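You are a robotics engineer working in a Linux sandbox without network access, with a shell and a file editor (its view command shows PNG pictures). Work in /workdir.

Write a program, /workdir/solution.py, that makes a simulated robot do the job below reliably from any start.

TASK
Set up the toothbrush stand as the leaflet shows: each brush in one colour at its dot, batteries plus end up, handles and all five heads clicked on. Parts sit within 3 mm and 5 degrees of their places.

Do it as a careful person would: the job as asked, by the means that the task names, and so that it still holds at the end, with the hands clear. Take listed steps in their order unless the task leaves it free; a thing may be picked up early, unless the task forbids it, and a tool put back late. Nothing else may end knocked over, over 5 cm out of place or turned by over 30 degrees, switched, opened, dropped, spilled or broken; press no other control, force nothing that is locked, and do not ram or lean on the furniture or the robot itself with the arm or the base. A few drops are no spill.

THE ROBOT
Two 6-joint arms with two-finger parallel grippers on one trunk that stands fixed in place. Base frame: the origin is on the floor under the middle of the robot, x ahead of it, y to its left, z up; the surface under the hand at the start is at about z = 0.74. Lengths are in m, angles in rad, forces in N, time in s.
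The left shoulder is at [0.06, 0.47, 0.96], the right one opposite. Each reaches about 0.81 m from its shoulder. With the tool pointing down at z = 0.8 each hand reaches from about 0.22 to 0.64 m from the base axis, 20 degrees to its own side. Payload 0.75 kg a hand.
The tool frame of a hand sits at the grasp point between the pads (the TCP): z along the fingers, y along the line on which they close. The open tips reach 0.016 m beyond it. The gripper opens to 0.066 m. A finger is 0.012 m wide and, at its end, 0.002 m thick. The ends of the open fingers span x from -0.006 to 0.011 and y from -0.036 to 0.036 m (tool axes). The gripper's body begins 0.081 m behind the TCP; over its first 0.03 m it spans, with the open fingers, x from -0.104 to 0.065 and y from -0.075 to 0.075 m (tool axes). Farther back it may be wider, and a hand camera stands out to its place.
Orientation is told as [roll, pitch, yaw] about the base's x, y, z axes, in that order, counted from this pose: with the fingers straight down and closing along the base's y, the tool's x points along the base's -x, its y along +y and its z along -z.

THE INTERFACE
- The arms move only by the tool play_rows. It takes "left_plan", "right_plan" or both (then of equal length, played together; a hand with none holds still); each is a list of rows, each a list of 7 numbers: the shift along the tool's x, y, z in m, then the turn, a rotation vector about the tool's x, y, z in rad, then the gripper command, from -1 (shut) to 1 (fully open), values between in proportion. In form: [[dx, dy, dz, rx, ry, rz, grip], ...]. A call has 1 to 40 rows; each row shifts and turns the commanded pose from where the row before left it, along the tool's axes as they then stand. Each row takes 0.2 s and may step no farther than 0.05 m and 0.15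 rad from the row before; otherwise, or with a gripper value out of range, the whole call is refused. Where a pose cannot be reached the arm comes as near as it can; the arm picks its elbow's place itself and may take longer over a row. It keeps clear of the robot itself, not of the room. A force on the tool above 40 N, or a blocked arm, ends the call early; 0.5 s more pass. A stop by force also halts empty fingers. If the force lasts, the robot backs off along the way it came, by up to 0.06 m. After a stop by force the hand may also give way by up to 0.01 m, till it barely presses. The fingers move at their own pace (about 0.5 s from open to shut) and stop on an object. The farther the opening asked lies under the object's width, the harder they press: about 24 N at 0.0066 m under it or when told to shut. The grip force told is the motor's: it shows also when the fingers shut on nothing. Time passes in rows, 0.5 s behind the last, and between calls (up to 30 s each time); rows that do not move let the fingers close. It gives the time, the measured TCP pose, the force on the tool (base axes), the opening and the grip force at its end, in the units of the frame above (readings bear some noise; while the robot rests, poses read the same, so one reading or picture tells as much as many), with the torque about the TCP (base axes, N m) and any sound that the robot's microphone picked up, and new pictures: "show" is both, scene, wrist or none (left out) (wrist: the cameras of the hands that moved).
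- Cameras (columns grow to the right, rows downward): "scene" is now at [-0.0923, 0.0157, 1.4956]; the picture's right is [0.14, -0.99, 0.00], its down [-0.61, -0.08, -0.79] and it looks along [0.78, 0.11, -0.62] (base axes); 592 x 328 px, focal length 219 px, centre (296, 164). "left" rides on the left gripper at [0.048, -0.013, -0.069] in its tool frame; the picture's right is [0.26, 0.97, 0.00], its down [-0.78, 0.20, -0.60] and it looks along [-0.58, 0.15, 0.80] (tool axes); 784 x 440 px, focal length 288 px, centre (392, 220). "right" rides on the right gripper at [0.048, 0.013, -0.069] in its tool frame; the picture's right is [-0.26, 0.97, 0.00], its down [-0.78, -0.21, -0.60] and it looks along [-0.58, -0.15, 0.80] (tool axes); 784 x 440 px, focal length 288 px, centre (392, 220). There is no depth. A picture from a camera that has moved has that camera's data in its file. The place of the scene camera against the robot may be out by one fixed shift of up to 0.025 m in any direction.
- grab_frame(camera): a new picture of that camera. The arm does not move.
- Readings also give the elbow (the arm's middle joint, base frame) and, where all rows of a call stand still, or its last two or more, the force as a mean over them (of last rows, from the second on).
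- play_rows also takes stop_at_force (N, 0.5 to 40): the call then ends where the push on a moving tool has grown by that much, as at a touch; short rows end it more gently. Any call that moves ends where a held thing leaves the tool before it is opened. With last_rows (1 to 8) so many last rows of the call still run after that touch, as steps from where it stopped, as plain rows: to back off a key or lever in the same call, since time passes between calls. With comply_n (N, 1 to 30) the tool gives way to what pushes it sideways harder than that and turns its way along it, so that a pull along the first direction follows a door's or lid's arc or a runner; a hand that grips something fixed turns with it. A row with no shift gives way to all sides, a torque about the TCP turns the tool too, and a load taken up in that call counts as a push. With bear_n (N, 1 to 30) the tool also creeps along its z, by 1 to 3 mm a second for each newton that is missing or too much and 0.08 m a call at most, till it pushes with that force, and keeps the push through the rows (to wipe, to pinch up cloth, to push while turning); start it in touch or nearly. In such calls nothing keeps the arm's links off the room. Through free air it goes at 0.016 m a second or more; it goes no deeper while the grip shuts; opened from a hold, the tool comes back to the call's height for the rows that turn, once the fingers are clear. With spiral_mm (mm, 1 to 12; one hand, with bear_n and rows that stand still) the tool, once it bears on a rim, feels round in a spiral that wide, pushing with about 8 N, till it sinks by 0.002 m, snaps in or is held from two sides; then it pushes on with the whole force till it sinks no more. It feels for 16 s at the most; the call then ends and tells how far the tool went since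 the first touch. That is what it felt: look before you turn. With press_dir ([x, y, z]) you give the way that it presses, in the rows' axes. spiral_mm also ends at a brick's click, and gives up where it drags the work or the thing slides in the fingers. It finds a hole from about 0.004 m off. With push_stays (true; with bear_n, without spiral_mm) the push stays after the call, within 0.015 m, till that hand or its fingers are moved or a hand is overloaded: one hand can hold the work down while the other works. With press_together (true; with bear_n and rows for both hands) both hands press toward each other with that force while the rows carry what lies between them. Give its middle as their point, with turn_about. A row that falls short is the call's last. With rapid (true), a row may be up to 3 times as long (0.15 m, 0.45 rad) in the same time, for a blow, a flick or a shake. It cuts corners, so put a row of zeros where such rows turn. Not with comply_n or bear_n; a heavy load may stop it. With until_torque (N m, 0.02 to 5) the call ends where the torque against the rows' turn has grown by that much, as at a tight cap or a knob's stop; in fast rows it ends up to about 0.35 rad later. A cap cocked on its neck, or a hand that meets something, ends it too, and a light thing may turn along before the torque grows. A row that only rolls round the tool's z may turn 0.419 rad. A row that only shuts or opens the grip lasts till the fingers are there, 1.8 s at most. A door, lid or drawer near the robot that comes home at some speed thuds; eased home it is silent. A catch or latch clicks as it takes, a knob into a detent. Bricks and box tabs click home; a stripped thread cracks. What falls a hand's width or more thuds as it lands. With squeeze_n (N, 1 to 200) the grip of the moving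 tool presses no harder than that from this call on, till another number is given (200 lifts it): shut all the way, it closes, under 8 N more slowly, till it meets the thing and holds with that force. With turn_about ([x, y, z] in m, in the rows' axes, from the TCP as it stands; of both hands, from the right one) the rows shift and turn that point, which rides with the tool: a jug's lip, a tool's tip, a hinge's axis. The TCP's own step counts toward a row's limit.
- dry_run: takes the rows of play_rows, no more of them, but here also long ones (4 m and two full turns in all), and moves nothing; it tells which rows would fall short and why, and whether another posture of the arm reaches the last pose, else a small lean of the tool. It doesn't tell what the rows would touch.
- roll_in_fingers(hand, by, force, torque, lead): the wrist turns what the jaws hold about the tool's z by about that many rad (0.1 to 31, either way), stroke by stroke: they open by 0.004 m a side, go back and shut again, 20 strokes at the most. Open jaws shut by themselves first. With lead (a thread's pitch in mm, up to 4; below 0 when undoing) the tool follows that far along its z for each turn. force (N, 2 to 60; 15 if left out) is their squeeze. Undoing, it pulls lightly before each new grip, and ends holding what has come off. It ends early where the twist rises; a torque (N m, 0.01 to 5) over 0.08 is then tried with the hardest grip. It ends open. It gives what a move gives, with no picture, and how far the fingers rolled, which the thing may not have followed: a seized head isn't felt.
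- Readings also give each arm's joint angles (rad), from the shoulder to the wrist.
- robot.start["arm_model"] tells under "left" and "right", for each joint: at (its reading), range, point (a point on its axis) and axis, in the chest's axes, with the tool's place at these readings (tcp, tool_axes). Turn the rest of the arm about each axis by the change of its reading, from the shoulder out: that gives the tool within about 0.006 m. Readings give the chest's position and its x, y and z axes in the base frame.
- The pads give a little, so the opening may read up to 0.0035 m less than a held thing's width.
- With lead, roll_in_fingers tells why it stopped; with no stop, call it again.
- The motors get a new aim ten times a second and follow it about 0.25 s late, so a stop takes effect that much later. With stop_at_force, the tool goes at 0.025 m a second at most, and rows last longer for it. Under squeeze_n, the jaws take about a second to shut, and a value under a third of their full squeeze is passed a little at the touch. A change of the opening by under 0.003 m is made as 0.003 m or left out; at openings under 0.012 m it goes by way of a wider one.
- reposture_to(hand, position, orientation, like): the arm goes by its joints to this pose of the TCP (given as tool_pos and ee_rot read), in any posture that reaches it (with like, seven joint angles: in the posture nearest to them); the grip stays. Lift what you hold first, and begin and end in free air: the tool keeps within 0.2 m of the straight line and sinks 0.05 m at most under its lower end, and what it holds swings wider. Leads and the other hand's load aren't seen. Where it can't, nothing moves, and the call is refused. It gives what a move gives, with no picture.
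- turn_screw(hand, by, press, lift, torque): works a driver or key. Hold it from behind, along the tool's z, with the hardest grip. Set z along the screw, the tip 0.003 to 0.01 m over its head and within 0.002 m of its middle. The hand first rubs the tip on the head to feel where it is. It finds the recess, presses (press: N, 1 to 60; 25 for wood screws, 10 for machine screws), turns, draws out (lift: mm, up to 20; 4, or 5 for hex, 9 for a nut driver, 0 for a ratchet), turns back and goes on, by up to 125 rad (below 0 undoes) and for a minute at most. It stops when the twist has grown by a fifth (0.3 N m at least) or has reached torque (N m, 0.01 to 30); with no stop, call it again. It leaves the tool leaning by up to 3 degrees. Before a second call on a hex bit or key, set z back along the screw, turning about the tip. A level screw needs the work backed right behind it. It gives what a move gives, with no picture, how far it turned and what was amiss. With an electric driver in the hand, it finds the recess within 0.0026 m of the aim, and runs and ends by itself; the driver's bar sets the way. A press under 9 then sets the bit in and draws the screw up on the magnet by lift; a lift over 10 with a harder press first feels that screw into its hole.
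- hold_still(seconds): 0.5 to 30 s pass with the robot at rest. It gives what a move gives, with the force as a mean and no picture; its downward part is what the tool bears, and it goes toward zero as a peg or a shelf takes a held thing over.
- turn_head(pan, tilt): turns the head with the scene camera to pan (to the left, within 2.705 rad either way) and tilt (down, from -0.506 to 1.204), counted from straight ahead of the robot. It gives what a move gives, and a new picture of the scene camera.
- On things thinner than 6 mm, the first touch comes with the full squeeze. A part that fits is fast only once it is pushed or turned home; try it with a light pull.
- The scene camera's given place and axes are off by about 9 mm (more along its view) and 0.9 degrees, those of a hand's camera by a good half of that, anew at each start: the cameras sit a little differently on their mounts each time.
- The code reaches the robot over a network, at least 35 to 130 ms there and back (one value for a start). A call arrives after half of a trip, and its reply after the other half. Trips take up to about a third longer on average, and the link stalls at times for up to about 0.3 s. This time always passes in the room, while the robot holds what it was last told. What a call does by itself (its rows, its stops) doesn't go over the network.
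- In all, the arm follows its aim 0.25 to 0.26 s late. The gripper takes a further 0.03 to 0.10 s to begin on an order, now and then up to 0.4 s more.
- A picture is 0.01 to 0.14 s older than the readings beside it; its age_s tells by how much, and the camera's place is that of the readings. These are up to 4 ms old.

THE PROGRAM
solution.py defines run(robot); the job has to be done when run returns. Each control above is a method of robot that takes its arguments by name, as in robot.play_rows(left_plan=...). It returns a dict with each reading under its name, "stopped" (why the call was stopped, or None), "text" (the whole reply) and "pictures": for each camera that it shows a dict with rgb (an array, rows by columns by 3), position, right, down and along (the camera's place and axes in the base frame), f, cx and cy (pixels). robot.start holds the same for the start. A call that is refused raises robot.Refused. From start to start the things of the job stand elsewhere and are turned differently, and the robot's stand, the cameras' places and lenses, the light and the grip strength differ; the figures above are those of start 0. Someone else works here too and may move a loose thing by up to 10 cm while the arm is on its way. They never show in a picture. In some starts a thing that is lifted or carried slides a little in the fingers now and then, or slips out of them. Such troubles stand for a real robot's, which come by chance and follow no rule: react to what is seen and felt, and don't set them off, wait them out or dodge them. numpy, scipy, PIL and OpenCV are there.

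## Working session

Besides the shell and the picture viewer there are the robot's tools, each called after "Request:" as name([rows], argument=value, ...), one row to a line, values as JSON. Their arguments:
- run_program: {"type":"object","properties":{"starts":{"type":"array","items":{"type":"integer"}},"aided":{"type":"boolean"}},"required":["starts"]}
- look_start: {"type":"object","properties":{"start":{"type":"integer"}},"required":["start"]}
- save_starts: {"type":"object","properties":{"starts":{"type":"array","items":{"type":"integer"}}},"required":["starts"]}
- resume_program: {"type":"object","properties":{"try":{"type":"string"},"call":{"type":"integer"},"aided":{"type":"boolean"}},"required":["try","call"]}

Start 0 reads:
t: 0.0
left_tool_pos: [0.3413, 0.0871, 1.0106]
left_ee_rot: [0.013, 0.011, -0.004]
left_wrist_force: [0.0, -0.3, 0.2]
left_wrist_torque: [0.01, 0.0, -0.05]
left_opening: 0.0661
left_finger_force: 0.1
left_joint angles: [0.935, 0.428, 0.0, 1.136, 0.002, 1.595, 0.932]
left_elbow: [0.166, 0.3259, 1.208]
right_tool_pos: [0.3425, -0.2884, 0.9874]
right_ee_rot: [-0.009, 0.011, 0.002]
right_wrist_force: [-0.6, -0.9, 0.4]
right_wrist_torque: [0.0, 0.05, 0.0]
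right_opening: 0.0661
right_finger_force: 0.1
right_joint angles: [0.572, -0.038, 0.0, 1.861, 0.0, 1.333, 0.569]
right_elbow: [0.1011, -0.4441, 1.2621]
chest position: [0.0001, 0.0001, 0.9599]
chest axes: [[1.0, 0.0, 0.0], [0.0, 1.0, 0.0], [0.0, 0.0, 1.0]]
head pan, tilt: [0.136, 0.667]
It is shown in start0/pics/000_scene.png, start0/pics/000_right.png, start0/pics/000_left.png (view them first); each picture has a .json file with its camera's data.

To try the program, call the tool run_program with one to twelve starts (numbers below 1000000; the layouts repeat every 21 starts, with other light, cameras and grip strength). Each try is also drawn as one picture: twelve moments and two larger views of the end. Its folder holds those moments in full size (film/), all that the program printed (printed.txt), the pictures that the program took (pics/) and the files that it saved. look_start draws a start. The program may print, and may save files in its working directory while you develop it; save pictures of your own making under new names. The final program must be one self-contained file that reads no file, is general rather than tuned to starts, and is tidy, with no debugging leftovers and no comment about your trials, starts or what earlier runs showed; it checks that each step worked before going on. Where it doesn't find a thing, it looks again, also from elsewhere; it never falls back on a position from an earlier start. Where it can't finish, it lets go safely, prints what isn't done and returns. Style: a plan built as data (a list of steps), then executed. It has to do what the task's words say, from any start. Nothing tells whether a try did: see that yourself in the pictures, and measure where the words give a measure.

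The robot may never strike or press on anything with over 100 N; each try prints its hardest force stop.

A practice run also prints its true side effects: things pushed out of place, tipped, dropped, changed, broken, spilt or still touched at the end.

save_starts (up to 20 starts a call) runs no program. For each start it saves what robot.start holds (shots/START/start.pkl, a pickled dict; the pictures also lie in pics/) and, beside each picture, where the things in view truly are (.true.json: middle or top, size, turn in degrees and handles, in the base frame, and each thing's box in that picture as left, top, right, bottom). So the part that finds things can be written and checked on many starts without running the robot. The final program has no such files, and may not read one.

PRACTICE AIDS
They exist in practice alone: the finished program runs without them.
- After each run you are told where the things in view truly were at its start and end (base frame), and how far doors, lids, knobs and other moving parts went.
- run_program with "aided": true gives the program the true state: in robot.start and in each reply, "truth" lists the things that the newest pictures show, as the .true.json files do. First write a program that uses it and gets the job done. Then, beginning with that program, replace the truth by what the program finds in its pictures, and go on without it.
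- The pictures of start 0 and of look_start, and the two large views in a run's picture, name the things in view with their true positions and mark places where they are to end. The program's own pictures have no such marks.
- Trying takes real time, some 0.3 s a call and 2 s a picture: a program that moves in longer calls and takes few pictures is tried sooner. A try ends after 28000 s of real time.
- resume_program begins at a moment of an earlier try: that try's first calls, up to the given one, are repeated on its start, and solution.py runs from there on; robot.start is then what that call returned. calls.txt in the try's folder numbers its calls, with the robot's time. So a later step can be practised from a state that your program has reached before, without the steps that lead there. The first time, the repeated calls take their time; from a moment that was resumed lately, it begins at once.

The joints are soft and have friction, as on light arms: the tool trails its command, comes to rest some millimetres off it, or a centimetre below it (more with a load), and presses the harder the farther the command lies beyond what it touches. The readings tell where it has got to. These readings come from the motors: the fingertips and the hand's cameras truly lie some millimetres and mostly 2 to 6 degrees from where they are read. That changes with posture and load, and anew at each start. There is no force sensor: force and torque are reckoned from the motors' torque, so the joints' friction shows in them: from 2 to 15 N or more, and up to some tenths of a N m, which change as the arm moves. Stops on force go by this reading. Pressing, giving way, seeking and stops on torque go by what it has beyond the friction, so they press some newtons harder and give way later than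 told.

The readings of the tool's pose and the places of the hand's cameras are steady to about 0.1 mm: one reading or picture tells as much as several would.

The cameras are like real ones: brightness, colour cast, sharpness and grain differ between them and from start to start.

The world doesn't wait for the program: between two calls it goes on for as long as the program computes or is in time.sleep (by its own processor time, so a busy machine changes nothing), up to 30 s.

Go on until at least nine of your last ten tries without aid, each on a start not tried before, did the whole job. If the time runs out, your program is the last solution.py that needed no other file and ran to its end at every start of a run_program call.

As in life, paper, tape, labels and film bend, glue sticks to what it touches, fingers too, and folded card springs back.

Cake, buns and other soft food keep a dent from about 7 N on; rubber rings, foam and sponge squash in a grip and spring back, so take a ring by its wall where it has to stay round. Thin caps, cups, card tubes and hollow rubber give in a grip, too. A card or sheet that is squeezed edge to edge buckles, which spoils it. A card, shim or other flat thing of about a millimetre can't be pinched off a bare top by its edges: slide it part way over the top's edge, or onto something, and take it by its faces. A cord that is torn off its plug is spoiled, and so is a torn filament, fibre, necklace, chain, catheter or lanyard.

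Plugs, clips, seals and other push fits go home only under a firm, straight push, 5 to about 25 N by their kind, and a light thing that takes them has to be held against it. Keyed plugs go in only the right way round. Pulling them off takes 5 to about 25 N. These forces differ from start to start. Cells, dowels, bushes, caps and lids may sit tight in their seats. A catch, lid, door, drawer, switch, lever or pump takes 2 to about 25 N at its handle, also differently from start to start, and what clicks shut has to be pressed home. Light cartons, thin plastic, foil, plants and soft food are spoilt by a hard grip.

```bash
cd /workdir; ls -laR . | head -60; cat start0/pics/*.json; nproc; free -g; python3 -V
```

```text
.:
total 16
drwxr-xr-x  4 agent agent 4096 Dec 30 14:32 .
drwxr-xr-x 22 root  root  4096 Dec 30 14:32 ..
drwxr-xr-x  2 agent agent 4096 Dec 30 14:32 pics
drwxr-xr-x  3 agent agent 4096 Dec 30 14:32 start0

./pics:
total 8
drwxr-xr-x 2 agent agent 4096 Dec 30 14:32 .
drwxr-xr-x 4 agent agent 4096 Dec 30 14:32 ..

./start0:
total 12
drwxr-xr-x 3 agent agent 4096 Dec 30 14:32 .
drwxr-xr-x 4 agent agent 4096 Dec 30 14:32 ..
drwxr-xr-x 2 agent agent 4096 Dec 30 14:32 pics

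./start0/pics:
total 1212
drwxr-xr-x 2 agent agent   4096 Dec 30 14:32 .
drwxr-xr-x 3 agent agent   4096 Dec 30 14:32 ..
-rw-r--r-- 1 agent agent    196 Jan  1  1970 000_left.json
-rw-r--r-- 1 agent agent 404783 Jan  1  1970 000_left.png
-rw-r--r-- 1 agent agent    199 Jan  1  1970 000_right.json
-rw-r--r-- 1 agent agent 503751 Jan  1  1970 000_right.png
-rw-r--r-- 1 agent agent    197 Jan  1  1970 000_scene.json
-rw-r--r-- 1 agent agent 310480 Jan  1  1970 000_scene.png
{"position": [0.2946, 0.0742, 1.0807], "right": [-0.2512, 0.9678, 0.0163], "down": [0.784, 0.1937, 0.5898], "along": [0.5677, 0.161, -0.8075], "f": 287.8, "cx": 392.0, "cy": 220.0, "age_s": 0.077}{"position": [0.2954, -0.276, 1.0578], "right": [0.2543, 0.9671, -0.0104], "down": [0.7835, -0.1997, 0.5885], "along": [0.567, -0.1577, -0.8085], "f": 287.8, "cx": 392.0, "cy": 220.0, "age_s": 0.099}{"position": [-0.0923, 0.0157, 1.4956], "right": [0.1356, -0.9908, 0.0], "down": [-0.6133, -0.084, -0.7854], "along": [0.7781, 0.1065, -0.619], "f": 218.9, "cx": 296.0, "cy": 164.0, "age_s": 0.083}2
               total        used        free      shared  buff/cache   available
Mem:               3           0           3           0           0           3
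Swap:              0           0           0
Python 3.13.15
```

View /workdir/start0/pics/000_scene.png

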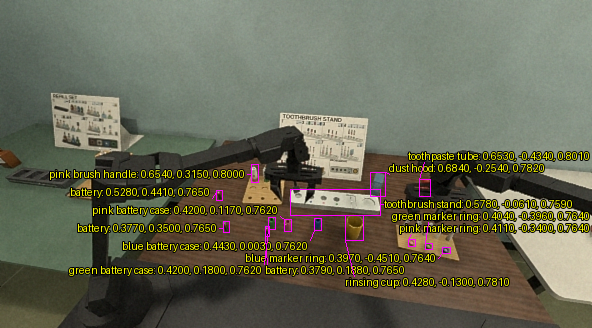

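View /workdir/start0/pics/000_right.png

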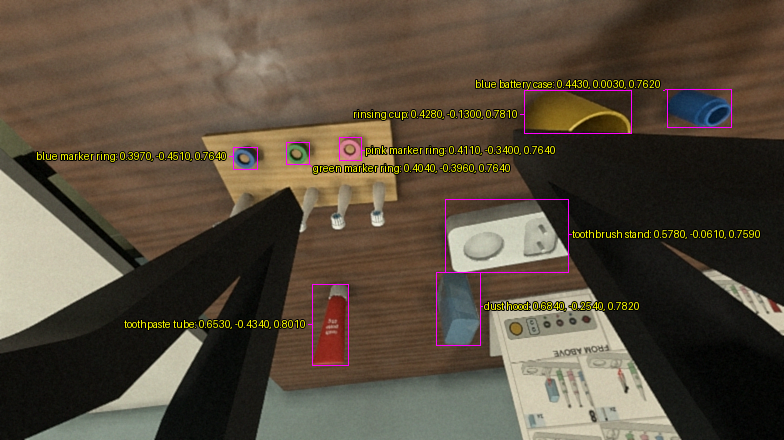

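View /workdir/start0/pics/000_left.png

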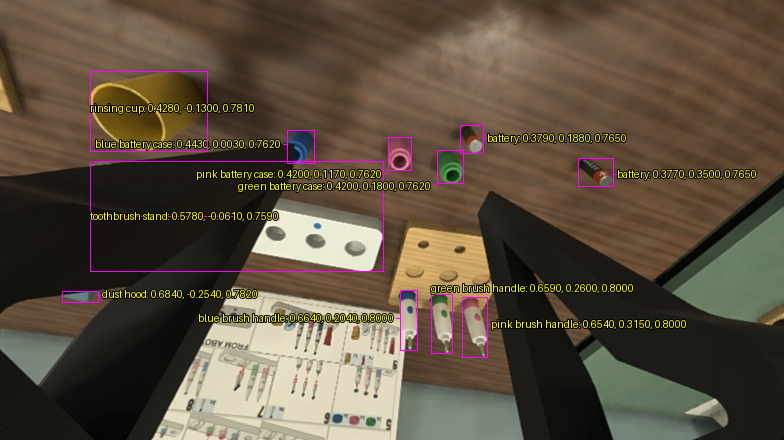

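Request:
save_starts(starts=[0,1,2,3,4,5,6,7,8,9,10,11,12,13,14,15,16,17,18,19])

```text
shots/0: start.pkl, pics/000_scene.true.json, pics/000_right.true.json, pics/000_left.true.json
shots/1: start.pkl, pics/000_scene.true.json, pics/000_right.true.json, pics/000_left.true.json
shots/2: start.pkl, pics/000_scene.true.json, pics/000_right.true.json, pics/000_left.true.json
shots/3: start.pkl, pics/000_scene.true.json, pics/000_right.true.json, pics/000_left.true.json
shots/4: start.pkl, pics/000_scene.true.json, pics/000_right.true.json, pics/000_left.true.json
shots/5: start.pkl, pics/000_scene.true.json, pics/000_right.true.json, pics/000_left.true.json
shots/6: start.pkl, pics/000_scene.true.json, pics/000_right.true.json, pics/000_left.true.json
shots/7: start.pkl, pics/000_scene.true.json, pics/000_right.true.json, pics/000_left.true.json
shots/8: start.pkl, pics/000_scene.true.json, pics/000_right.true.json, pics/000_left.true.json
shots/9: start.pkl, pics/000_scene.true.json, pics/000_right.true.json, pics/000_left.true.json
shots/10: start.pkl, pics/000_scene.true.json, pics/000_right.true.json, pics/000_left.true.json
shots/11: start.pkl, pics/000_scene.true.json, pics/000_right.true.json, pics/000_left.true.json
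shots/12: start.pkl, pics/000_scene.true.json, pics/000_right.true.json, pics/000_left.true.json
shots/13: start.pkl, pics/000_scene.true.json, pics/000_right.true.json, pics/000_left.true.json
shots/14: start.pkl, pics/000_scene.true.json, pics/000_right.true.json, pics/000_left.true.json
shots/15: start.pkl, pics/000_scene.true.json, pics/000_right.true.json, pics/000_left.true.json
shots/16: start.pkl, pics/000_scene.true.json, pics/000_right.true.json, pics/000_left.true.json
shots/17: start.pkl, pics/000_scene.true.json, pics/000_right.true.json, pics/000_left.true.json
shots/18: start.pkl, pics/000_scene.true.json, pics/000_right.true.json, pics/000_left.true.json
shots/19: start.pkl, pics/000_scene.true.json, pics/000_right.true.json, pics/000_left.true.json
```

Request:
look_start(start=1)

```text
t: 0.0
left_tool_pos: [0.2801, 0.0686, 1.0652]
left_ee_rot: [0.013, 0.01, -0.005]
left_wrist_force: [-0.5, -0.2, 0.0]
left_wrist_torque: [-0.04, 0.02, -0.02]
left_opening: 0.066
left_finger_force: 0.0
left_joint angles: [1.068, 0.374, 0.0, 1.04, 0.003, 1.745, 1.063]
left_elbow: [0.139, 0.3261, 1.2179]
right_tool_pos: [0.4135, -0.251, 0.9877]
right_ee_rot: [-0.009, 0.012, 0.004]
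right_wrist_force: [0.3, 0.0, -0.7]
right_wrist_torque: [0.0, 0.0, -0.02]
right_opening: 0.066
right_finger_force: 0.1
right_joint angles: [0.555, 0.22, 0.0, 1.527, 0.0, 1.41, 0.55]
right_elbow: [0.165, -0.405, 1.24]
chest position: [0.0002, 0.0001, 0.9601]
chest axes: [[1.0, 0.0, 0.0], [0.0, 1.0, 0.0], [0.0, 0.0, 1.0]]
head pan, tilt: [0.012, 0.89]
pictures: runs/002_start1/pics/000_scene.png, runs/002_start1/pics/000_right.png, runs/002_start1/pics/000_left.png
```

```bash
cd /workdir; ls -R shots/0 runs; cat shots/0/pics/000_scene.true.json; echo; cat shots/0/pics/000_left.true.json; echo; python3 -c "
import pickle,pprint
d=pickle.load(open('shots/0/start.pkl','rb'))
for k,v in d.items():
    if k=='pictures':
        for c,p in v.items(): print(c,{a:(b.shape if a=='rgb' else b) for a,b in p.items()})
    else: print(k,repr(v))
"; pip list 2>/dev/null
```

```text
runs:
002_start1

runs/002_start1:
pics

runs/002_start1/pics:
000_left.json
000_left.png
000_right.json
000_right.png
000_scene.json
000_scene.png

shots/0:
pics
start.pkl

shots/0/pics:
000_left.json
000_left.png
000_left.true.json
000_right.json
000_right.png
000_right.true.json
000_scene.json
000_scene.png
000_scene.true.json
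{"time_s": 0.0, "things": [{"name": "toothbrush stand", "centre": [0.578, -0.061, 0.759], "size": [0.38, 0.085, 0.039], "yaw": -89.0, "tilt": 0, "foot_top_z": [0.74, 0.779], "box": [290, 189, 380, 215]}, {"name": "blue battery case", "centre": [0.443, 0.003, 0.762], "size": [0.026, 0.026, 0.044], "yaw": -178.0, "tilt": 0, "foot_top_z": [0.74, 0.784], "box": [314, 218, 321, 230]}, {"name": "battery", "centre": [0.528, 0.441, 0.765], "size": [0.014, 0.014, 0.05], "yaw": 96.0, "tilt": 0, "foot_top_z": [0.74, 0.79], "box": [216, 190, 222, 200]}, {"name": "blue marker ring", "centre": [0.397, -0.451, 0.764], "size": [0.022, 0.022, 0.008], "yaw": 83.0, "tilt": 0, "foot_top_z": [0.76, 0.768], "box": [442, 247, 450, 253]}, {"name": "pink battery case", "centre": [0.42, 0.117, 0.762], "size": [0.026, 0.026, 0.044], "yaw": 39.0, "tilt": 0, "foot_top_z": [0.74, 0.784], "box": [284, 219, 291, 231]}, {"name": "battery", "centre": [0.379, 0.188, 0.765], "size": [0.014, 0.014, 0.05], "yaw": -35.0, "tilt": 0, "foot_top_z": [0.74, 0.79], "box": [265, 226, 269, 236]}, {"name": "pink marker ring", "centre": [0.411, -0.34, 0.764], "size": [0.022, 0.022, 0.008], "yaw": 83.0, "tilt": 0, "foot_top_z": [0.76, 0.768], "box": [408, 239, 415, 246]}, {"name": "green battery case", "centre": [0.42, 0.18, 0.762], "size": [0.026, 0.026, 0.044], "yaw": 6.0, "tilt": 0, "foot_top_z": [0.74, 0.784], "box": [268, 217, 275, 229]}, {"name": "battery", "centre": [0.377, 0.35, 0.765], "size": [0.014, 0.014, 0.05], "yaw": -138.0, "tilt": 0, "foot_top_z": [0.74, 0.79], "box": [223, 221, 229, 232]}, {"name": "green marker ring", "centre": [0.404, -0.396, 0.764], "size": [0.022, 0.022, 0.008], "yaw": 83.0, "tilt": 0, "foot_top_z": [0.76, 0.768], "box": [425, 243, 432, 249]}, {"name": "dust hood", "centre": [0.684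, -0.254, 0.782], "size": [0.04, 0.066, 0.085], "yaw": 73.0, "tilt": 0, "foot_top_z": [0.74, 0.825], "box": [370, 172, 385, 196]}, {"name": "rinsing cup", "centre": [0.428, -0.13, 0.781], "size": [0.058, 0.057, 0.082], "yaw": -119.0, "tilt": 0, "foot_top_z": [0.74, 0.822], "box": [345, 215, 363, 240]}, {"name": "toothpaste tube", "centre": [0.653, -0.434, 0.801], "size": [0.042, 0.028, 0.122], "yaw": -97.0, "tilt": 0, "foot_top_z": [0.74, 0.862], "box": [419, 179, 430, 196]}, {"name": "blue brush handle", "centre": [0.664, 0.204, 0.8], "size": [0.026, 0.026, 0.108], "yaw": -85.0, "tilt": 0, "foot_top_z": [0.746, 0.854]}, {"name": "pink brush handle", "centre": [0.654, 0.315, 0.8], "size": [0.026, 0.026, 0.108], "yaw": -85.0, "tilt": 0, "foot_top_z": [0.746, 0.854], "box": [251, 164, 258, 182]}, {"name": "green brush handle", "centre": [0.659, 0.26, 0.8], "size": [0.026, 0.026, 0.108], "yaw": -85.0, "tilt": 0, "foot_top_z": [0.746, 0.854]}]}
{"time_s": 0.0, "things": [{"name": "toothbrush stand", "centre": [0.578, -0.061, 0.759], "size": [0.38, 0.085, 0.039], "yaw": -89.0, "tilt": 0, "foot_top_z": [0.74, 0.779], "box": [90, 161, 383, 271]}, {"name": "blue battery case", "centre": [0.443, 0.003, 0.762], "size": [0.026, 0.026, 0.044], "yaw": -178.0, "tilt": 0, "foot_top_z": [0.74, 0.784], "box": [287, 130, 314, 163]}, {"name": "battery", "centre": [0.528, 0.441, 0.765], "size": [0.014, 0.014, 0.05], "yaw": 96.0, "tilt": 0, "foot_top_z": [0.74, 0.79]}, {"name": "blue marker ring", "centre": [0.397, -0.451, 0.764], "size": [0.022, 0.022, 0.008], "yaw": 83.0, "tilt": 0, "foot_top_z": [0.76, 0.768]}, {"name": "pink battery case", "centre": [0.42, 0.117, 0.762], "size": [0.026, 0.026, 0.044], "yaw": 39.0, "tilt": 0, "foot_top_z": [0.74, 0.784], "box": [388, 137, 411, 170]}, {"name":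 "battery", "centre": [0.379, 0.188, 0.765], "size": [0.014, 0.014, 0.05], "yaw": -35.0, "tilt": 0, "foot_top_z": [0.74, 0.79], "box": [460, 125, 483, 153]}, {"name": "pink marker ring", "centre": [0.411, -0.34, 0.764], "size": [0.022, 0.022, 0.008], "yaw": 83.0, "tilt": 0, "foot_top_z": [0.76, 0.768]}, {"name": "green battery case", "centre": [0.42, 0.18, 0.762], "size": [0.026, 0.026, 0.044], "yaw": 6.0, "tilt": 0, "foot_top_z": [0.74, 0.784], "box": [437, 150, 463, 183]}, {"name": "battery", "centre": [0.377, 0.35, 0.765], "size": [0.014, 0.014, 0.05], "yaw": -138.0, "tilt": 0, "foot_top_z": [0.74, 0.79], "box": [578, 158, 613, 186]}, {"name": "green marker ring", "centre": [0.404, -0.396, 0.764], "size": [0.022, 0.022, 0.008], "yaw": 83.0, "tilt": 0, "foot_top_z": [0.76, 0.768]}, {"name": "dust hood", "centre": [0.684, -0.254, 0.782], "size": [0.04, 0.066, 0.085], "yaw": 73.0, "tilt": 0, "foot_top_z": [0.74, 0.825], "box": [62, 291, 98, 302]}, {"name": "rinsing cup", "centre": [0.428, -0.13, 0.781], "size": [0.058, 0.057, 0.082], "yaw": -119.0, "tilt": 0, "foot_top_z": [0.74, 0.822], "box": [90, 71, 207, 151]}, {"name": "toothpaste tube", "centre": [0.653, -0.434, 0.801], "size": [0.042, 0.028, 0.122], "yaw": -97.0, "tilt": 0, "foot_top_z": [0.74, 0.862]}, {"name": "blue brush handle", "centre": [0.664, 0.204, 0.8], "size": [0.026, 0.026, 0.108], "yaw": -85.0, "tilt": 0, "foot_top_z": [0.746, 0.854], "box": [400, 290, 417, 350]}, {"name": "pink brush handle", "centre": [0.654, 0.315, 0.8], "size": [0.026, 0.026, 0.108], "yaw": -85.0, "tilt": 0, "foot_top_z": [0.746, 0.854], "box": [462, 297, 487, 357]}, {"name": "green brush handle", "centre": [0.659, 0.26, 0.8], "size": [0.026, 0.026, 0.108], "yaw": -85.0, "tilt": 0, "foot_top_z": [0.746, 0.854], "box": [431, 294, 452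, 353]}]}
stopped None
text 't: 0.0\nleft_tool_pos: [0.3413, 0.0871, 1.0106]\nleft_ee_rot: [0.013, 0.011, -0.004]\nleft_wrist_force: [0.0, -0.3, 0.2]\nleft_wrist_torque: [0.01, 0.0, -0.05]\nleft_opening: 0.0661\nleft_finger_force: 0.1\nleft_joint angles: [0.935, 0.428, 0.0, 1.136, 0.002, 1.595, 0.932]\nleft_elbow: [0.166, 0.3259, 1.208]\nright_tool_pos: [0.3425, -0.2884, 0.9874]\nright_ee_rot: [-0.009, 0.011, 0.002]\nright_wrist_force: [-0.6, -0.9, 0.4]\nright_wrist_torque: [0.0, 0.05, 0.0]\nright_opening: 0.0661\nright_finger_force: 0.1\nright_joint angles: [0.572, -0.038, 0.0, 1.861, 0.0, 1.333, 0.569]\nright_elbow: [0.1011, -0.4441, 1.2621]\nchest position: [0.0001, 0.0001, 0.9599]\nchest axes: [[1.0, 0.0, 0.0], [0.0, 1.0, 0.0], [0.0, 0.0, 1.0]]\nhead pan, tilt: [0.136, 0.667]'
t 0.0
left_tool_pos [0.3413, 0.0871, 1.0106]
left_ee_rot [0.013, 0.011, -0.004]
left_wrist_force [0.0, -0.3, 0.2]
left_wrist_torque [0.01, 0.0, -0.05]
left_opening 0.0661
left_finger_force 0.1
left_joint angles [0.935, 0.428, 0.0, 1.136, 0.002, 1.595, 0.932]
left_elbow [0.166, 0.3259, 1.208]
right_tool_pos [0.3425, -0.2884, 0.9874]
right_ee_rot [-0.009, 0.011, 0.002]
right_wrist_force [-0.6, -0.9, 0.4]
right_wrist_torque [0.0, 0.05, 0.0]
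right_opening 0.0661
right_finger_force 0.1
right_joint angles [0.572, -0.038, 0.0, 1.861, 0.0, 1.333, 0.569]
right_elbow [0.1011, -0.4441, 1.2621]
chest position [0.0001, 0.0001, 0.9599]
chest axes [[1.0, 0.0, 0.0], [0.0, 1.0, 0.0], [0.0, 0.0, 1.0]]
head pan, tilt [0.136, 0.667]
scene {'position': array([-0.0923,  0.0157,  1.4956]), 'right': array([ 0.1356, -0.9908,  0.    ]), 'down': array([-0.6133, -0.084 , -0.7854]), 'along': array([ 0.7781,  0.1065, -0.619 ]), 'f': 218.9, 'cx': 296.0, 'cy': 164.0, 'age_s': 0.083, 'rgb': (328, 592, 3)}
right {'position': array([ 0.2954, -0.276 ,  1.0578]), 'right': array([ 0.2543,  0.9671, -0.0104]), 'down': array([ 0.7835, -0.1997,  0.5885]), 'along': array([ 0.567 , -0.1577, -0.8085]), 'f': 287.8, 'cx': 392.0, 'cy': 220.0, 'age_s': 0.099, 'rgb': (440, 784, 3)}
left {'position': array([0.2946, 0.0742, 1.0807]), 'right': array([-0.2512,  0.9678,  0.0163]), 'down': array([0.784 , 0.1937, 0.5898]), 'along': array([ 0.5677,  0.161 , -0.8075]), 'f': 287.8, 'cx': 392.0, 'cy': 220.0, 'age_s': 0.077, 'rgb': (440, 784, 3)}
arm_model {'left': {'at': [0.93637, 0.42743, 0.0, 1.13673, 0.00192, 1.59471, 0.93131], 'range': [[-3.05433, 3.05433], [-1.81514, 1.22173], [0.0, 0.0], [0.03491, 3.10669], [-3.05433, 3.05433], [-1.8326, 2.19911], [-3.05433, 3.05433]], 'point': [[0.06, 0.47, -0.048], [0.06, 0.47, 0.0], [0.06, 0.47, 0.0], [0.1658, 0.3262, 0.2483], [0.2844, 0.1651, 0.2497], [0.3437, 0.0846, 0.2503], [0.3424, 0.0859, 0.1456]], 'axis': [[0.0, 0.0, -1.0], [0.8054, 0.5928, 0.0], [0.0, 0.0, 0.0], [0.8054, 0.5928, 0.0], [-0.5928, 0.8053, -0.0066], [0.8054, 0.5928, -0.0019], [0.0117, -0.0127, 0.9999]], 'slides': [False, False, False, False, False, False, False], 'tcp': [0.3414, 0.0871, 0.0506], 'tool_axes': [[-0.9999, 0.0042, 0.011], [0.0043, 0.9999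, 0.0127], [-0.0109, 0.0127, -0.9999]]}, 'right': {'at': [0.57194, -0.0377, 0.0, 1.8607, -0.00087, 1.33326, 0.56933], 'range': [[-3.05433, 3.05433], [-1.81514, 1.22173], [0.0, 0.0], [0.03491, 3.10669], [-3.05433, 3.05433], [-1.8326, 2.19911], [-3.05433, 3.05433]], 'point': [[0.06, -0.47, -0.0481], [0.06, -0.47, 0.0], [0.06, -0.47, 0.0], [0.1005, -0.4439, 0.302], [0.2634, -0.3391, 0.2521], [0.3448, -0.2867, 0.2271], [0.3436, -0.2876, 0.1224]], 'axis': [[0.0, 0.0, 1.0], [-0.5413, 0.8409, 0.0], [0.0, 0.0, 0.0], [-0.5413, 0.8409, 0.0], [0.8142, 0.5241, -0.2496], [-0.5414, 0.8407, -0.0008], [-0.0119, -0.0086, -0.9999]], 'slides': [False, False, False, False, False, False, False], 'tcp': [0.3425, -0.2884, 0.0274], 'tool_axes': [[-0.9999, -0.002, 0.0111], [-0.0021, 1.0, -0.0086], [-0.0111, -0.0086, -0.9999]]}}
```

View /workdir/runs/002_start1/pics/000_scene.png

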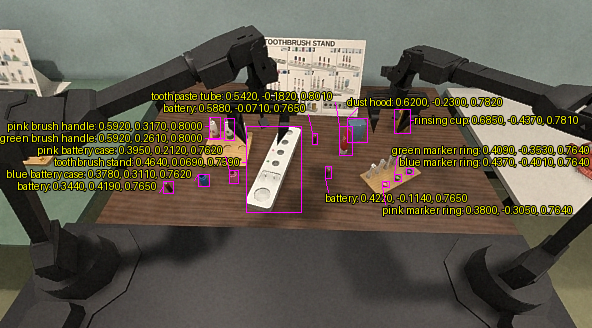

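```bash
cd /workdir; mkdir -p tools view; cat > tools/mont.py <<'E'
import pickle,sys,numpy as np,cv2
ims=[]
for s in range(20):
    d=pickle.load(open(f'shots/{s}/start.pkl','rb'))
    im=d['pictures']['scene']['rgb'][:,:,::-1].copy()
    cv2.putText(im,str(s),(5,20),0,0.7,(0,255,255),2)
    ims.append(im)
for k in range(0,20,10):
    rows=[np.hstack(ims[k+i:k+i+2]) for i in range(0,10,2)]
    cv2.imwrite(f'view/m{k}.png',np.vstack(rows))
E
python3 tools/mont.py; python3 - <<'E'
import json
for s in range(20):
    T={}
    for c in ['scene','left','right']:
        for t in json.load(open(f'/workdir/shots/{s}/pics/000_{c}.true.json'))['things']:
            T[(t['name'],tuple(t['centre']))]=t
    print(s, '; '.join(f"{k[0].replace('toothbrush ','').replace('battery case','case').replace('brush ','').replace('marker ','')} {k[1][0]},{k[1][1]} {t['yaw']:.0f}" for k,t in sorted(T.items())))
    if s<4: print({t['name']:(t['size'],t['foot_top_z']) for t in T.values()})
E
```

```text
0 battery 0.377,0.35 -138; battery 0.379,0.188 -35; battery 0.528,0.441 96; blue case 0.443,0.003 -178; blue handle 0.664,0.204 -85; blue ring 0.397,-0.451 83; dust hood 0.684,-0.254 73; green case 0.42,0.18 6; green handle 0.659,0.26 -85; green ring 0.404,-0.396 83; pink case 0.42,0.117 39; pink handle 0.654,0.315 -85; pink ring 0.411,-0.34 83; rinsing cup 0.428,-0.13 -119; stand 0.578,-0.061 -89; toothpaste tube 0.653,-0.434 -97
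{'toothbrush stand': ([0.38, 0.085, 0.039], [0.74, 0.779]), 'blue battery case': ([0.026, 0.026, 0.044], [0.74, 0.784]), 'battery': ([0.014, 0.014, 0.05], [0.74, 0.79]), 'blue marker ring': ([0.022, 0.022, 0.008], [0.76, 0.768]), 'pink battery case': ([0.026, 0.026, 0.044], [0.74, 0.784]), 'pink marker ring': ([0.022, 0.022, 0.008], [0.76, 0.768]), 'green battery case': ([0.026, 0.026, 0.044], [0.74, 0.784]), 'green marker ring': ([0.022, 0.022, 0.008], [0.76, 0.768]), 'dust hood': ([0.04, 0.066, 0.085], [0.74, 0.825]), 'rinsing cup': ([0.058, 0.057, 0.082], [0.74, 0.822]), 'toothpaste tube': ([0.042, 0.028, 0.122], [0.74, 0.862]), 'blue brush handle': ([0.026, 0.026, 0.108], [0.746, 0.854]), 'pink brush handle': ([0.026, 0.026, 0.108], [0.746, 0.854]), 'green brush handle': ([0.026, 0.026, 0.108], [0.746, 0.854])}
1 battery 0.344,0.419 -32; battery 0.422,-0.114 -168; battery 0.588,-0.071 125; blue case 0.378,0.311 100; blue handle 0.591,0.205 -90; blue ring 0.437,-0.401 121; dust hood 0.62,-0.23 12; green case 0.669,0.277 -78; green handle 0.592,0.261 -90; green ring 0.409,-0.353 121; pink case 0.395,0.212 -133; pink handle 0.592,0.317 -90; pink ring 0.38,-0.305 121; rinsing cup 0.685,-0.437 -88; stand 0.464,0.069 166; toothpaste tube 0.542,-0.182 -158
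{'toothbrush stand': ([0.38, 0.085, 0.039], [0.74, 0.779]), 'blue battery case': ([0.026, 0.026, 0.044], [0.74, 0.784]), 'battery': ([0.014, 0.014, 0.05], [0.74, 0.79]), 'blue marker ring': ([0.022, 0.022, 0.008], [0.76, 0.768]), 'pink battery case': ([0.026, 0.026, 0.044], [0.74, 0.784]), 'pink marker ring': ([0.022, 0.022, 0.008], [0.76, 0.768]), 'green battery case': ([0.026, 0.026, 0.044], [0.74, 0.784]), 'green marker ring': ([0.022, 0.022, 0.008], [0.76, 0.768]), 'dust hood': ([0.04, 0.066, 0.085], [0.74, 0.825]), 'rinsing cup': ([0.058, 0.057, 0.082], [0.74, 0.822]), 'toothpaste tube': ([0.042, 0.028, 0.122], [0.74, 0.862]), 'blue brush handle': ([0.026, 0.026, 0.108], [0.746, 0.854]), 'pink brush handle': ([0.026, 0.026, 0.108], [0.746, 0.854]), 'green brush handle': ([0.026, 0.026, 0.108], [0.746, 0.854])}
2 battery 0.487,0.656 27; battery 0.66,0.186 -25; battery 0.666,0.232 -161; blue case 0.7,0.397 162; blue handle 0.557,0.473 -89; blue ring 0.392,-0.198 93; head 0.439,-0.059 -87; dust hood 0.569,-0.011 -142; green handle 0.556,0.529 -89; green ring 0.389,-0.142 93; pink case 0.416,0.373 43; pink handle 0.556,0.585 -89; pink ring 0.386,-0.086 93; rinsing cup 0.325,0.229 -55; stand 0.533,0.236 -91; toothpaste tube 0.47,0.002 95
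{'toothbrush stand': ([0.38, 0.085, 0.039], [0.74, 0.779]), 'blue battery case': ([0.026, 0.026, 0.044], [0.74, 0.784]), 'battery': ([0.014, 0.014, 0.05], [0.74, 0.79]), 'blue marker ring': ([0.022, 0.022, 0.008], [0.76, 0.768]), 'pink battery case': ([0.026, 0.026, 0.044], [0.74, 0.784]), 'pink marker ring': ([0.022, 0.022, 0.008], [0.76, 0.768]), 'green marker ring': ([0.022, 0.022, 0.008], [0.76, 0.768]), 'dust hood': ([0.04, 0.066, 0.085], [0.74, 0.825]), 'rinsing cup': ([0.058, 0.057, 0.082], [0.74, 0.822]), 'toothpaste tube': ([0.042, 0.028, 0.122], [0.74, 0.862]), 'blue brush handle': ([0.026, 0.026, 0.108], [0.746, 0.854]), 'pink brush handle': ([0.026, 0.026, 0.108], [0.746, 0.854]), 'green brush handle': ([0.026, 0.026, 0.108], [0.746, 0.854]), 'brush head': ([0.015, 0.018, 0.072], [0.752, 0.824])}
3 battery 0.664,0.139 -43; battery 0.684,-0.202 8; battery 0.755,0.246 -49; blue case 0.343,0.251 175; blue handle 0.5,0.207 -94; blue ring 0.55,-0.527 122; dust hood 0.764,-0.425 106; green case 0.57,0.091 -51; green handle 0.504,0.263 -94; green ring 0.521,-0.48 122; pink case 0.472,0.4 -7; pink handle 0.508,0.319 -94; pink ring 0.491,-0.432 122; rinsing cup 0.331,-0.434 -58; stand 0.466,-0.113 -147; toothpaste tube 0.606,-0.299 -19
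{'toothbrush stand': ([0.38, 0.085, 0.039], [0.74, 0.779]), 'blue battery case': ([0.026, 0.026, 0.044], [0.74, 0.784]), 'battery': ([0.014, 0.014, 0.05], [0.74, 0.79]), 'blue marker ring': ([0.022, 0.022, 0.008], [0.76, 0.768]), 'pink battery case': ([0.026, 0.026, 0.044], [0.737, 0.77]), 'pink marker ring': ([0.022, 0.022, 0.008], [0.76, 0.768]), 'green battery case': ([0.026, 0.026, 0.044], [0.74, 0.784]), 'green marker ring': ([0.022, 0.022, 0.008], [0.76, 0.768]), 'dust hood': ([0.04, 0.066, 0.085], [0.74, 0.825]), 'rinsing cup': ([0.058, 0.057, 0.082], [0.74, 0.822]), 'toothpaste tube': ([0.042, 0.028, 0.122], [0.74, 0.862]), 'blue brush handle': ([0.026, 0.026, 0.108], [0.746, 0.854]), 'pink brush handle': ([0.026, 0.026, 0.108], [0.746, 0.854]), 'green brush handle': ([0.026, 0.026, 0.108], [0.746, 0.854])}
4 battery 0.467,0.323 -81; battery 0.654,0.368 -26; battery 0.721,0.309 79; blue case 0.537,0.369 90; blue handle 0.494,0.541 -55; blue ring 0.371,-0.137 111; dust hood 0.484,-0.238 -1; green case 0.383,0.423 15; green handle 0.462,0.586 -55; green ring 0.351,-0.085 111; pink case 0.575,0.319 17; pink handle 0.429,0.632 -55; pink ring 0.331,-0.033 111; rinsing cup 0.611,-0.013 97; stand 0.499,0.173 -174; toothpaste tube 0.51,-0.103 36
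5 battery 0.541,0.197 -165; battery 0.548,0.556 -41; battery 0.558,0.128 -16; blue case 0.679,0.233 114; blue handle 0.5,0.286 -75; blue ring 0.473,-0.372 86; dust hood 0.651,-0.247 -120; green case 0.431,0.145 42; green handle 0.485,0.34 -75; green ring 0.478,-0.316 86; pink case 0.453,0.504 -10; pink handle 0.471,0.394 -75; pink ring 0.482,-0.26 86; rinsing cup 0.507,-0.161 -94; stand 0.561,-0.01 -176; toothpaste tube 0.421,-0.134 151
6 battery 0.519,0.072 119; battery 0.601,0.081 170; battery 0.71,0.466 -93; blue case 0.426,0.277 30; blue handle 0.63,0.313 -98; blue ring 0.434,-0.336 101; dust hood 0.645,-0.371 -5; green case 0.502,0.211 -23; green handle 0.638,0.368 -98; green ring 0.423,-0.281 101; pink case 0.433,0.417 156; pink handle 0.645,0.424 -98; pink ring 0.413,-0.226 101; rinsing cup 0.695,-0.234 174; stand 0.509,-0.055 168; toothpaste tube 0.622,-0.261 -105
7 battery 0.48,0.533 -81; battery 0.566,0.549 86; battery 0.626,0.42 149; blue case 0.674,0.247 105; blue handle 0.56,0.338 -76; head 0.484,-0.225 -65; head 0.501,-0.261 -65; dust hood 0.686,-0.308 -159; green case 0.488,0.188 9; green handle 0.546,0.392 -76; pink case 0.61,0.23 56; pink handle 0.533,0.446 -76; pink ring 0.445,-0.27 115; rinsing cup 0.689,-0.124 -84; stand 0.563,0.098 179; toothpaste tube 0.526,-0.007 -70
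8 battery 0.332,0.197 51; battery 0.373,0.515 -153; battery 0.689,0.406 -116; blue case 0.573,0.57 96; blue handle 0.6,0.318 -75; blue ring 0.453,-0.311 125; dust hood 0.633,-0.278 -121; green case 0.701,0.26 -179; green handle 0.585,0.372 -75; green ring 0.42,-0.266 125; pink case 0.676,0.351 -120; pink handle 0.57,0.426 -75; pink ring 0.388,-0.22 125; rinsing cup 0.411,-0.079 -2; stand 0.491,0.064 -3; toothpaste tube 0.597,-0.065 19
9 battery 0.428,0.695 -136; battery 0.666,0.207 -161; battery 0.689,0.477 155; blue case 0.67,0.622 -133; blue handle 0.587,0.472 -88; blue ring 0.521,-0.194 96; dust hood 0.314,-0.118 109; green case 0.395,0.45 -46; green handle 0.585,0.528 -88; green ring 0.515,-0.138 96; pink case 0.649,0.416 -50; pink handle 0.583,0.584 -88; pink ring 0.51,-0.083 96; rinsing cup 0.699,-0.059 -164; stand 0.449,0.207 -146; toothpaste tube 0.437,-0.014 99
10 battery 0.272,0.118 122; battery 0.428,0.44 48; battery 0.506,0.46 -72; blue case 0.683,0.349 164; blue handle 0.593,0.236 -91; blue ring 0.307,-0.323 61; dust hood 0.684,-0.245 157; green case 0.708,0.219 49; green handle 0.594,0.292 -91; green ring 0.335,-0.274 61; pink case 0.693,0.271 -146; pink handle 0.594,0.348 -91; pink ring 0.362,-0.225 61; rinsing cup 0.576,-0.343 90; stand 0.574,0.013 132; toothpaste tube 0.584,-0.223 116
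11 battery 0.59,0.171 -175; battery 0.653,0.064 36; battery 0.716,0.217 52; blue case 0.426,0.327 10; blue handle 0.633,0.282 -73; blue ring 0.393,-0.358 90; dust hood 0.587,-0.286 108; green case 0.421,0.283 -91; green handle 0.617,0.336 -73; green ring 0.393,-0.302 90; pink case 0.654,0.172 133; pink handle 0.601,0.39 -73; pink ring 0.393,-0.246 90; rinsing cup 0.638,0.004 95; stand 0.408,-0.005 -128; toothpaste tube 0.66,-0.21 -22
12 battery 0.281,0.088 -14; battery 0.393,0.239 76; battery 0.662,0.141 179; blue case 0.555,0.276 172; blue handle 0.598,0.324 -85; blue ring 0.384,-0.367 68; dust hood 0.584,-0.396 72; green case 0.662,0.293 162; green handle 0.593,0.38 -85; green ring 0.406,-0.315 68; pink case 0.381,0.144 -53; pink handle 0.588,0.436 -85; pink ring 0.427,-0.264 68; rinsing cup 0.792,-0.273 51; stand 0.489,-0.046 176; toothpaste tube 0.695,-0.167 -176
13 battery 0.301,0.266 74; battery 0.595,0.25 149; battery 0.621,0.29 -92; blue case 0.718,0.239 -1; blue handle 0.589,0.393 -92; blue ring 0.601,-0.221 120; dust hood 0.467,-0.419 -17; green case 0.419,0.287 165; green handle 0.591,0.449 -92; green ring 0.573,-0.172 120; pink case 0.666,0.416 -49; pink handle 0.592,0.505 -92; pink ring 0.546,-0.124 120; rinsing cup 0.365,-0.101 -29; stand 0.522,0.109 -4; toothpaste tube 0.436,-0.18 66
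14 battery 0.439,0.126 97; battery 0.624,0.221 -109; battery 0.642,0.179 -94; blue case 0.443,0.222 -152; blue handle 0.599,0.288 -88; blue ring 0.419,-0.42 106; dust hood 0.497,-0.202 100; green case 0.423,0.313 -27; green handle 0.597,0.344 -88; green ring 0.404,-0.366 106; pink case 0.458,0.463 -56; pink handle 0.595,0.4 -88; pink ring 0.388,-0.312 106; rinsing cup 0.725,-0.466 79; stand 0.534,0.036 -93; toothpaste tube 0.344,0.028 -8
15 battery 0.284,0.363 -84; battery 0.591,0.206 -136; battery 0.639,0.233 -171; blue case 0.725,0.258 -78; blue handle 0.633,0.415 -94; blue ring 0.445,-0.277 127; dust hood 0.595,-0.303 -141; green case 0.589,0.306 162; green handle 0.637,0.471 -94; green ring 0.411,-0.232 127; pink case 0.689,0.204 60; pink handle 0.642,0.526 -94; pink ring 0.378,-0.187 127; rinsing cup 0.612,0.141 -3; stand 0.41,0.133 119; toothpaste tube 0.617,-0.139 -63
16 battery 0.384,0.053 12; battery 0.43,0.508 161; battery 0.733,0.31 115; blue case 0.637,0.065 -81; blue handle 0.524,0.301 -98; blue ring 0.508,-0.321 97; dust hood 0.709,-0.253 -140; green case 0.434,0.157 -105; green handle 0.533,0.356 -98; green ring 0.501,-0.265 97; pink case 0.552,0.497 -110; pink handle 0.541,0.412 -98; pink ring 0.494,-0.21 97; rinsing cup 0.657,-0.133 -172; stand 0.505,-0.038 180; toothpaste tube 0.6,-0.417 93
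17 battery 0.322,0.322 -138; battery 0.6,0.289 99; battery 0.638,0.327 -121; blue case 0.663,0.44 19; blue handle 0.561,0.397 -94; blue ring 0.5,-0.226 82; dust hood 0.723,-0.123 -29; green case 0.367,0.314 -7; green handle 0.565,0.453 -94; green ring 0.507,-0.17 82; pink case 0.638,0.212 -162; pink handle 0.569,0.509 -94; pink ring 0.514,-0.115 82; rinsing cup 0.523,-0.351 145; stand 0.476,0.063 15; toothpaste tube 0.352,-0.079 64
18 battery 0.644,0.398 -78; battery 0.664,0.114 105; battery 0.7,0.268 127; blue case 0.505,0.439 20; blue handle 0.547,0.254 -70; blue ring 0.388,-0.369 95; dust hood 0.515,-0.401 164; green case 0.624,0.192 157; green handle 0.528,0.306 -70; green ring 0.383,-0.314 95; pink case 0.547,0.382 -73; pink handle 0.509,0.359 -70; pink ring 0.378,-0.258 95; rinsing cup 0.64,-0.474 -97; stand 0.456,0.002 38; toothpaste tube 0.604,-0.333 117
19 battery 0.381,0.23 78; battery 0.639,0.134 -29; battery 0.651,0.472 -157; blue case 0.57,0.561 130; blue handle 0.594,0.364 -90; blue ring 0.554,-0.257 74; dust hood 0.433,-0.42 -157; green case 0.418,0.379 0; green handle 0.594,0.42 -90; green ring 0.57,-0.203 74; pink case 0.634,0.267 -18; pink handle 0.593,0.476 -90; pink ring 0.585,-0.149 74; rinsing cup 0.327,-0.339 0; stand 0.483,0.11 -89; toothpaste tube 0.325,0.091 -107
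```

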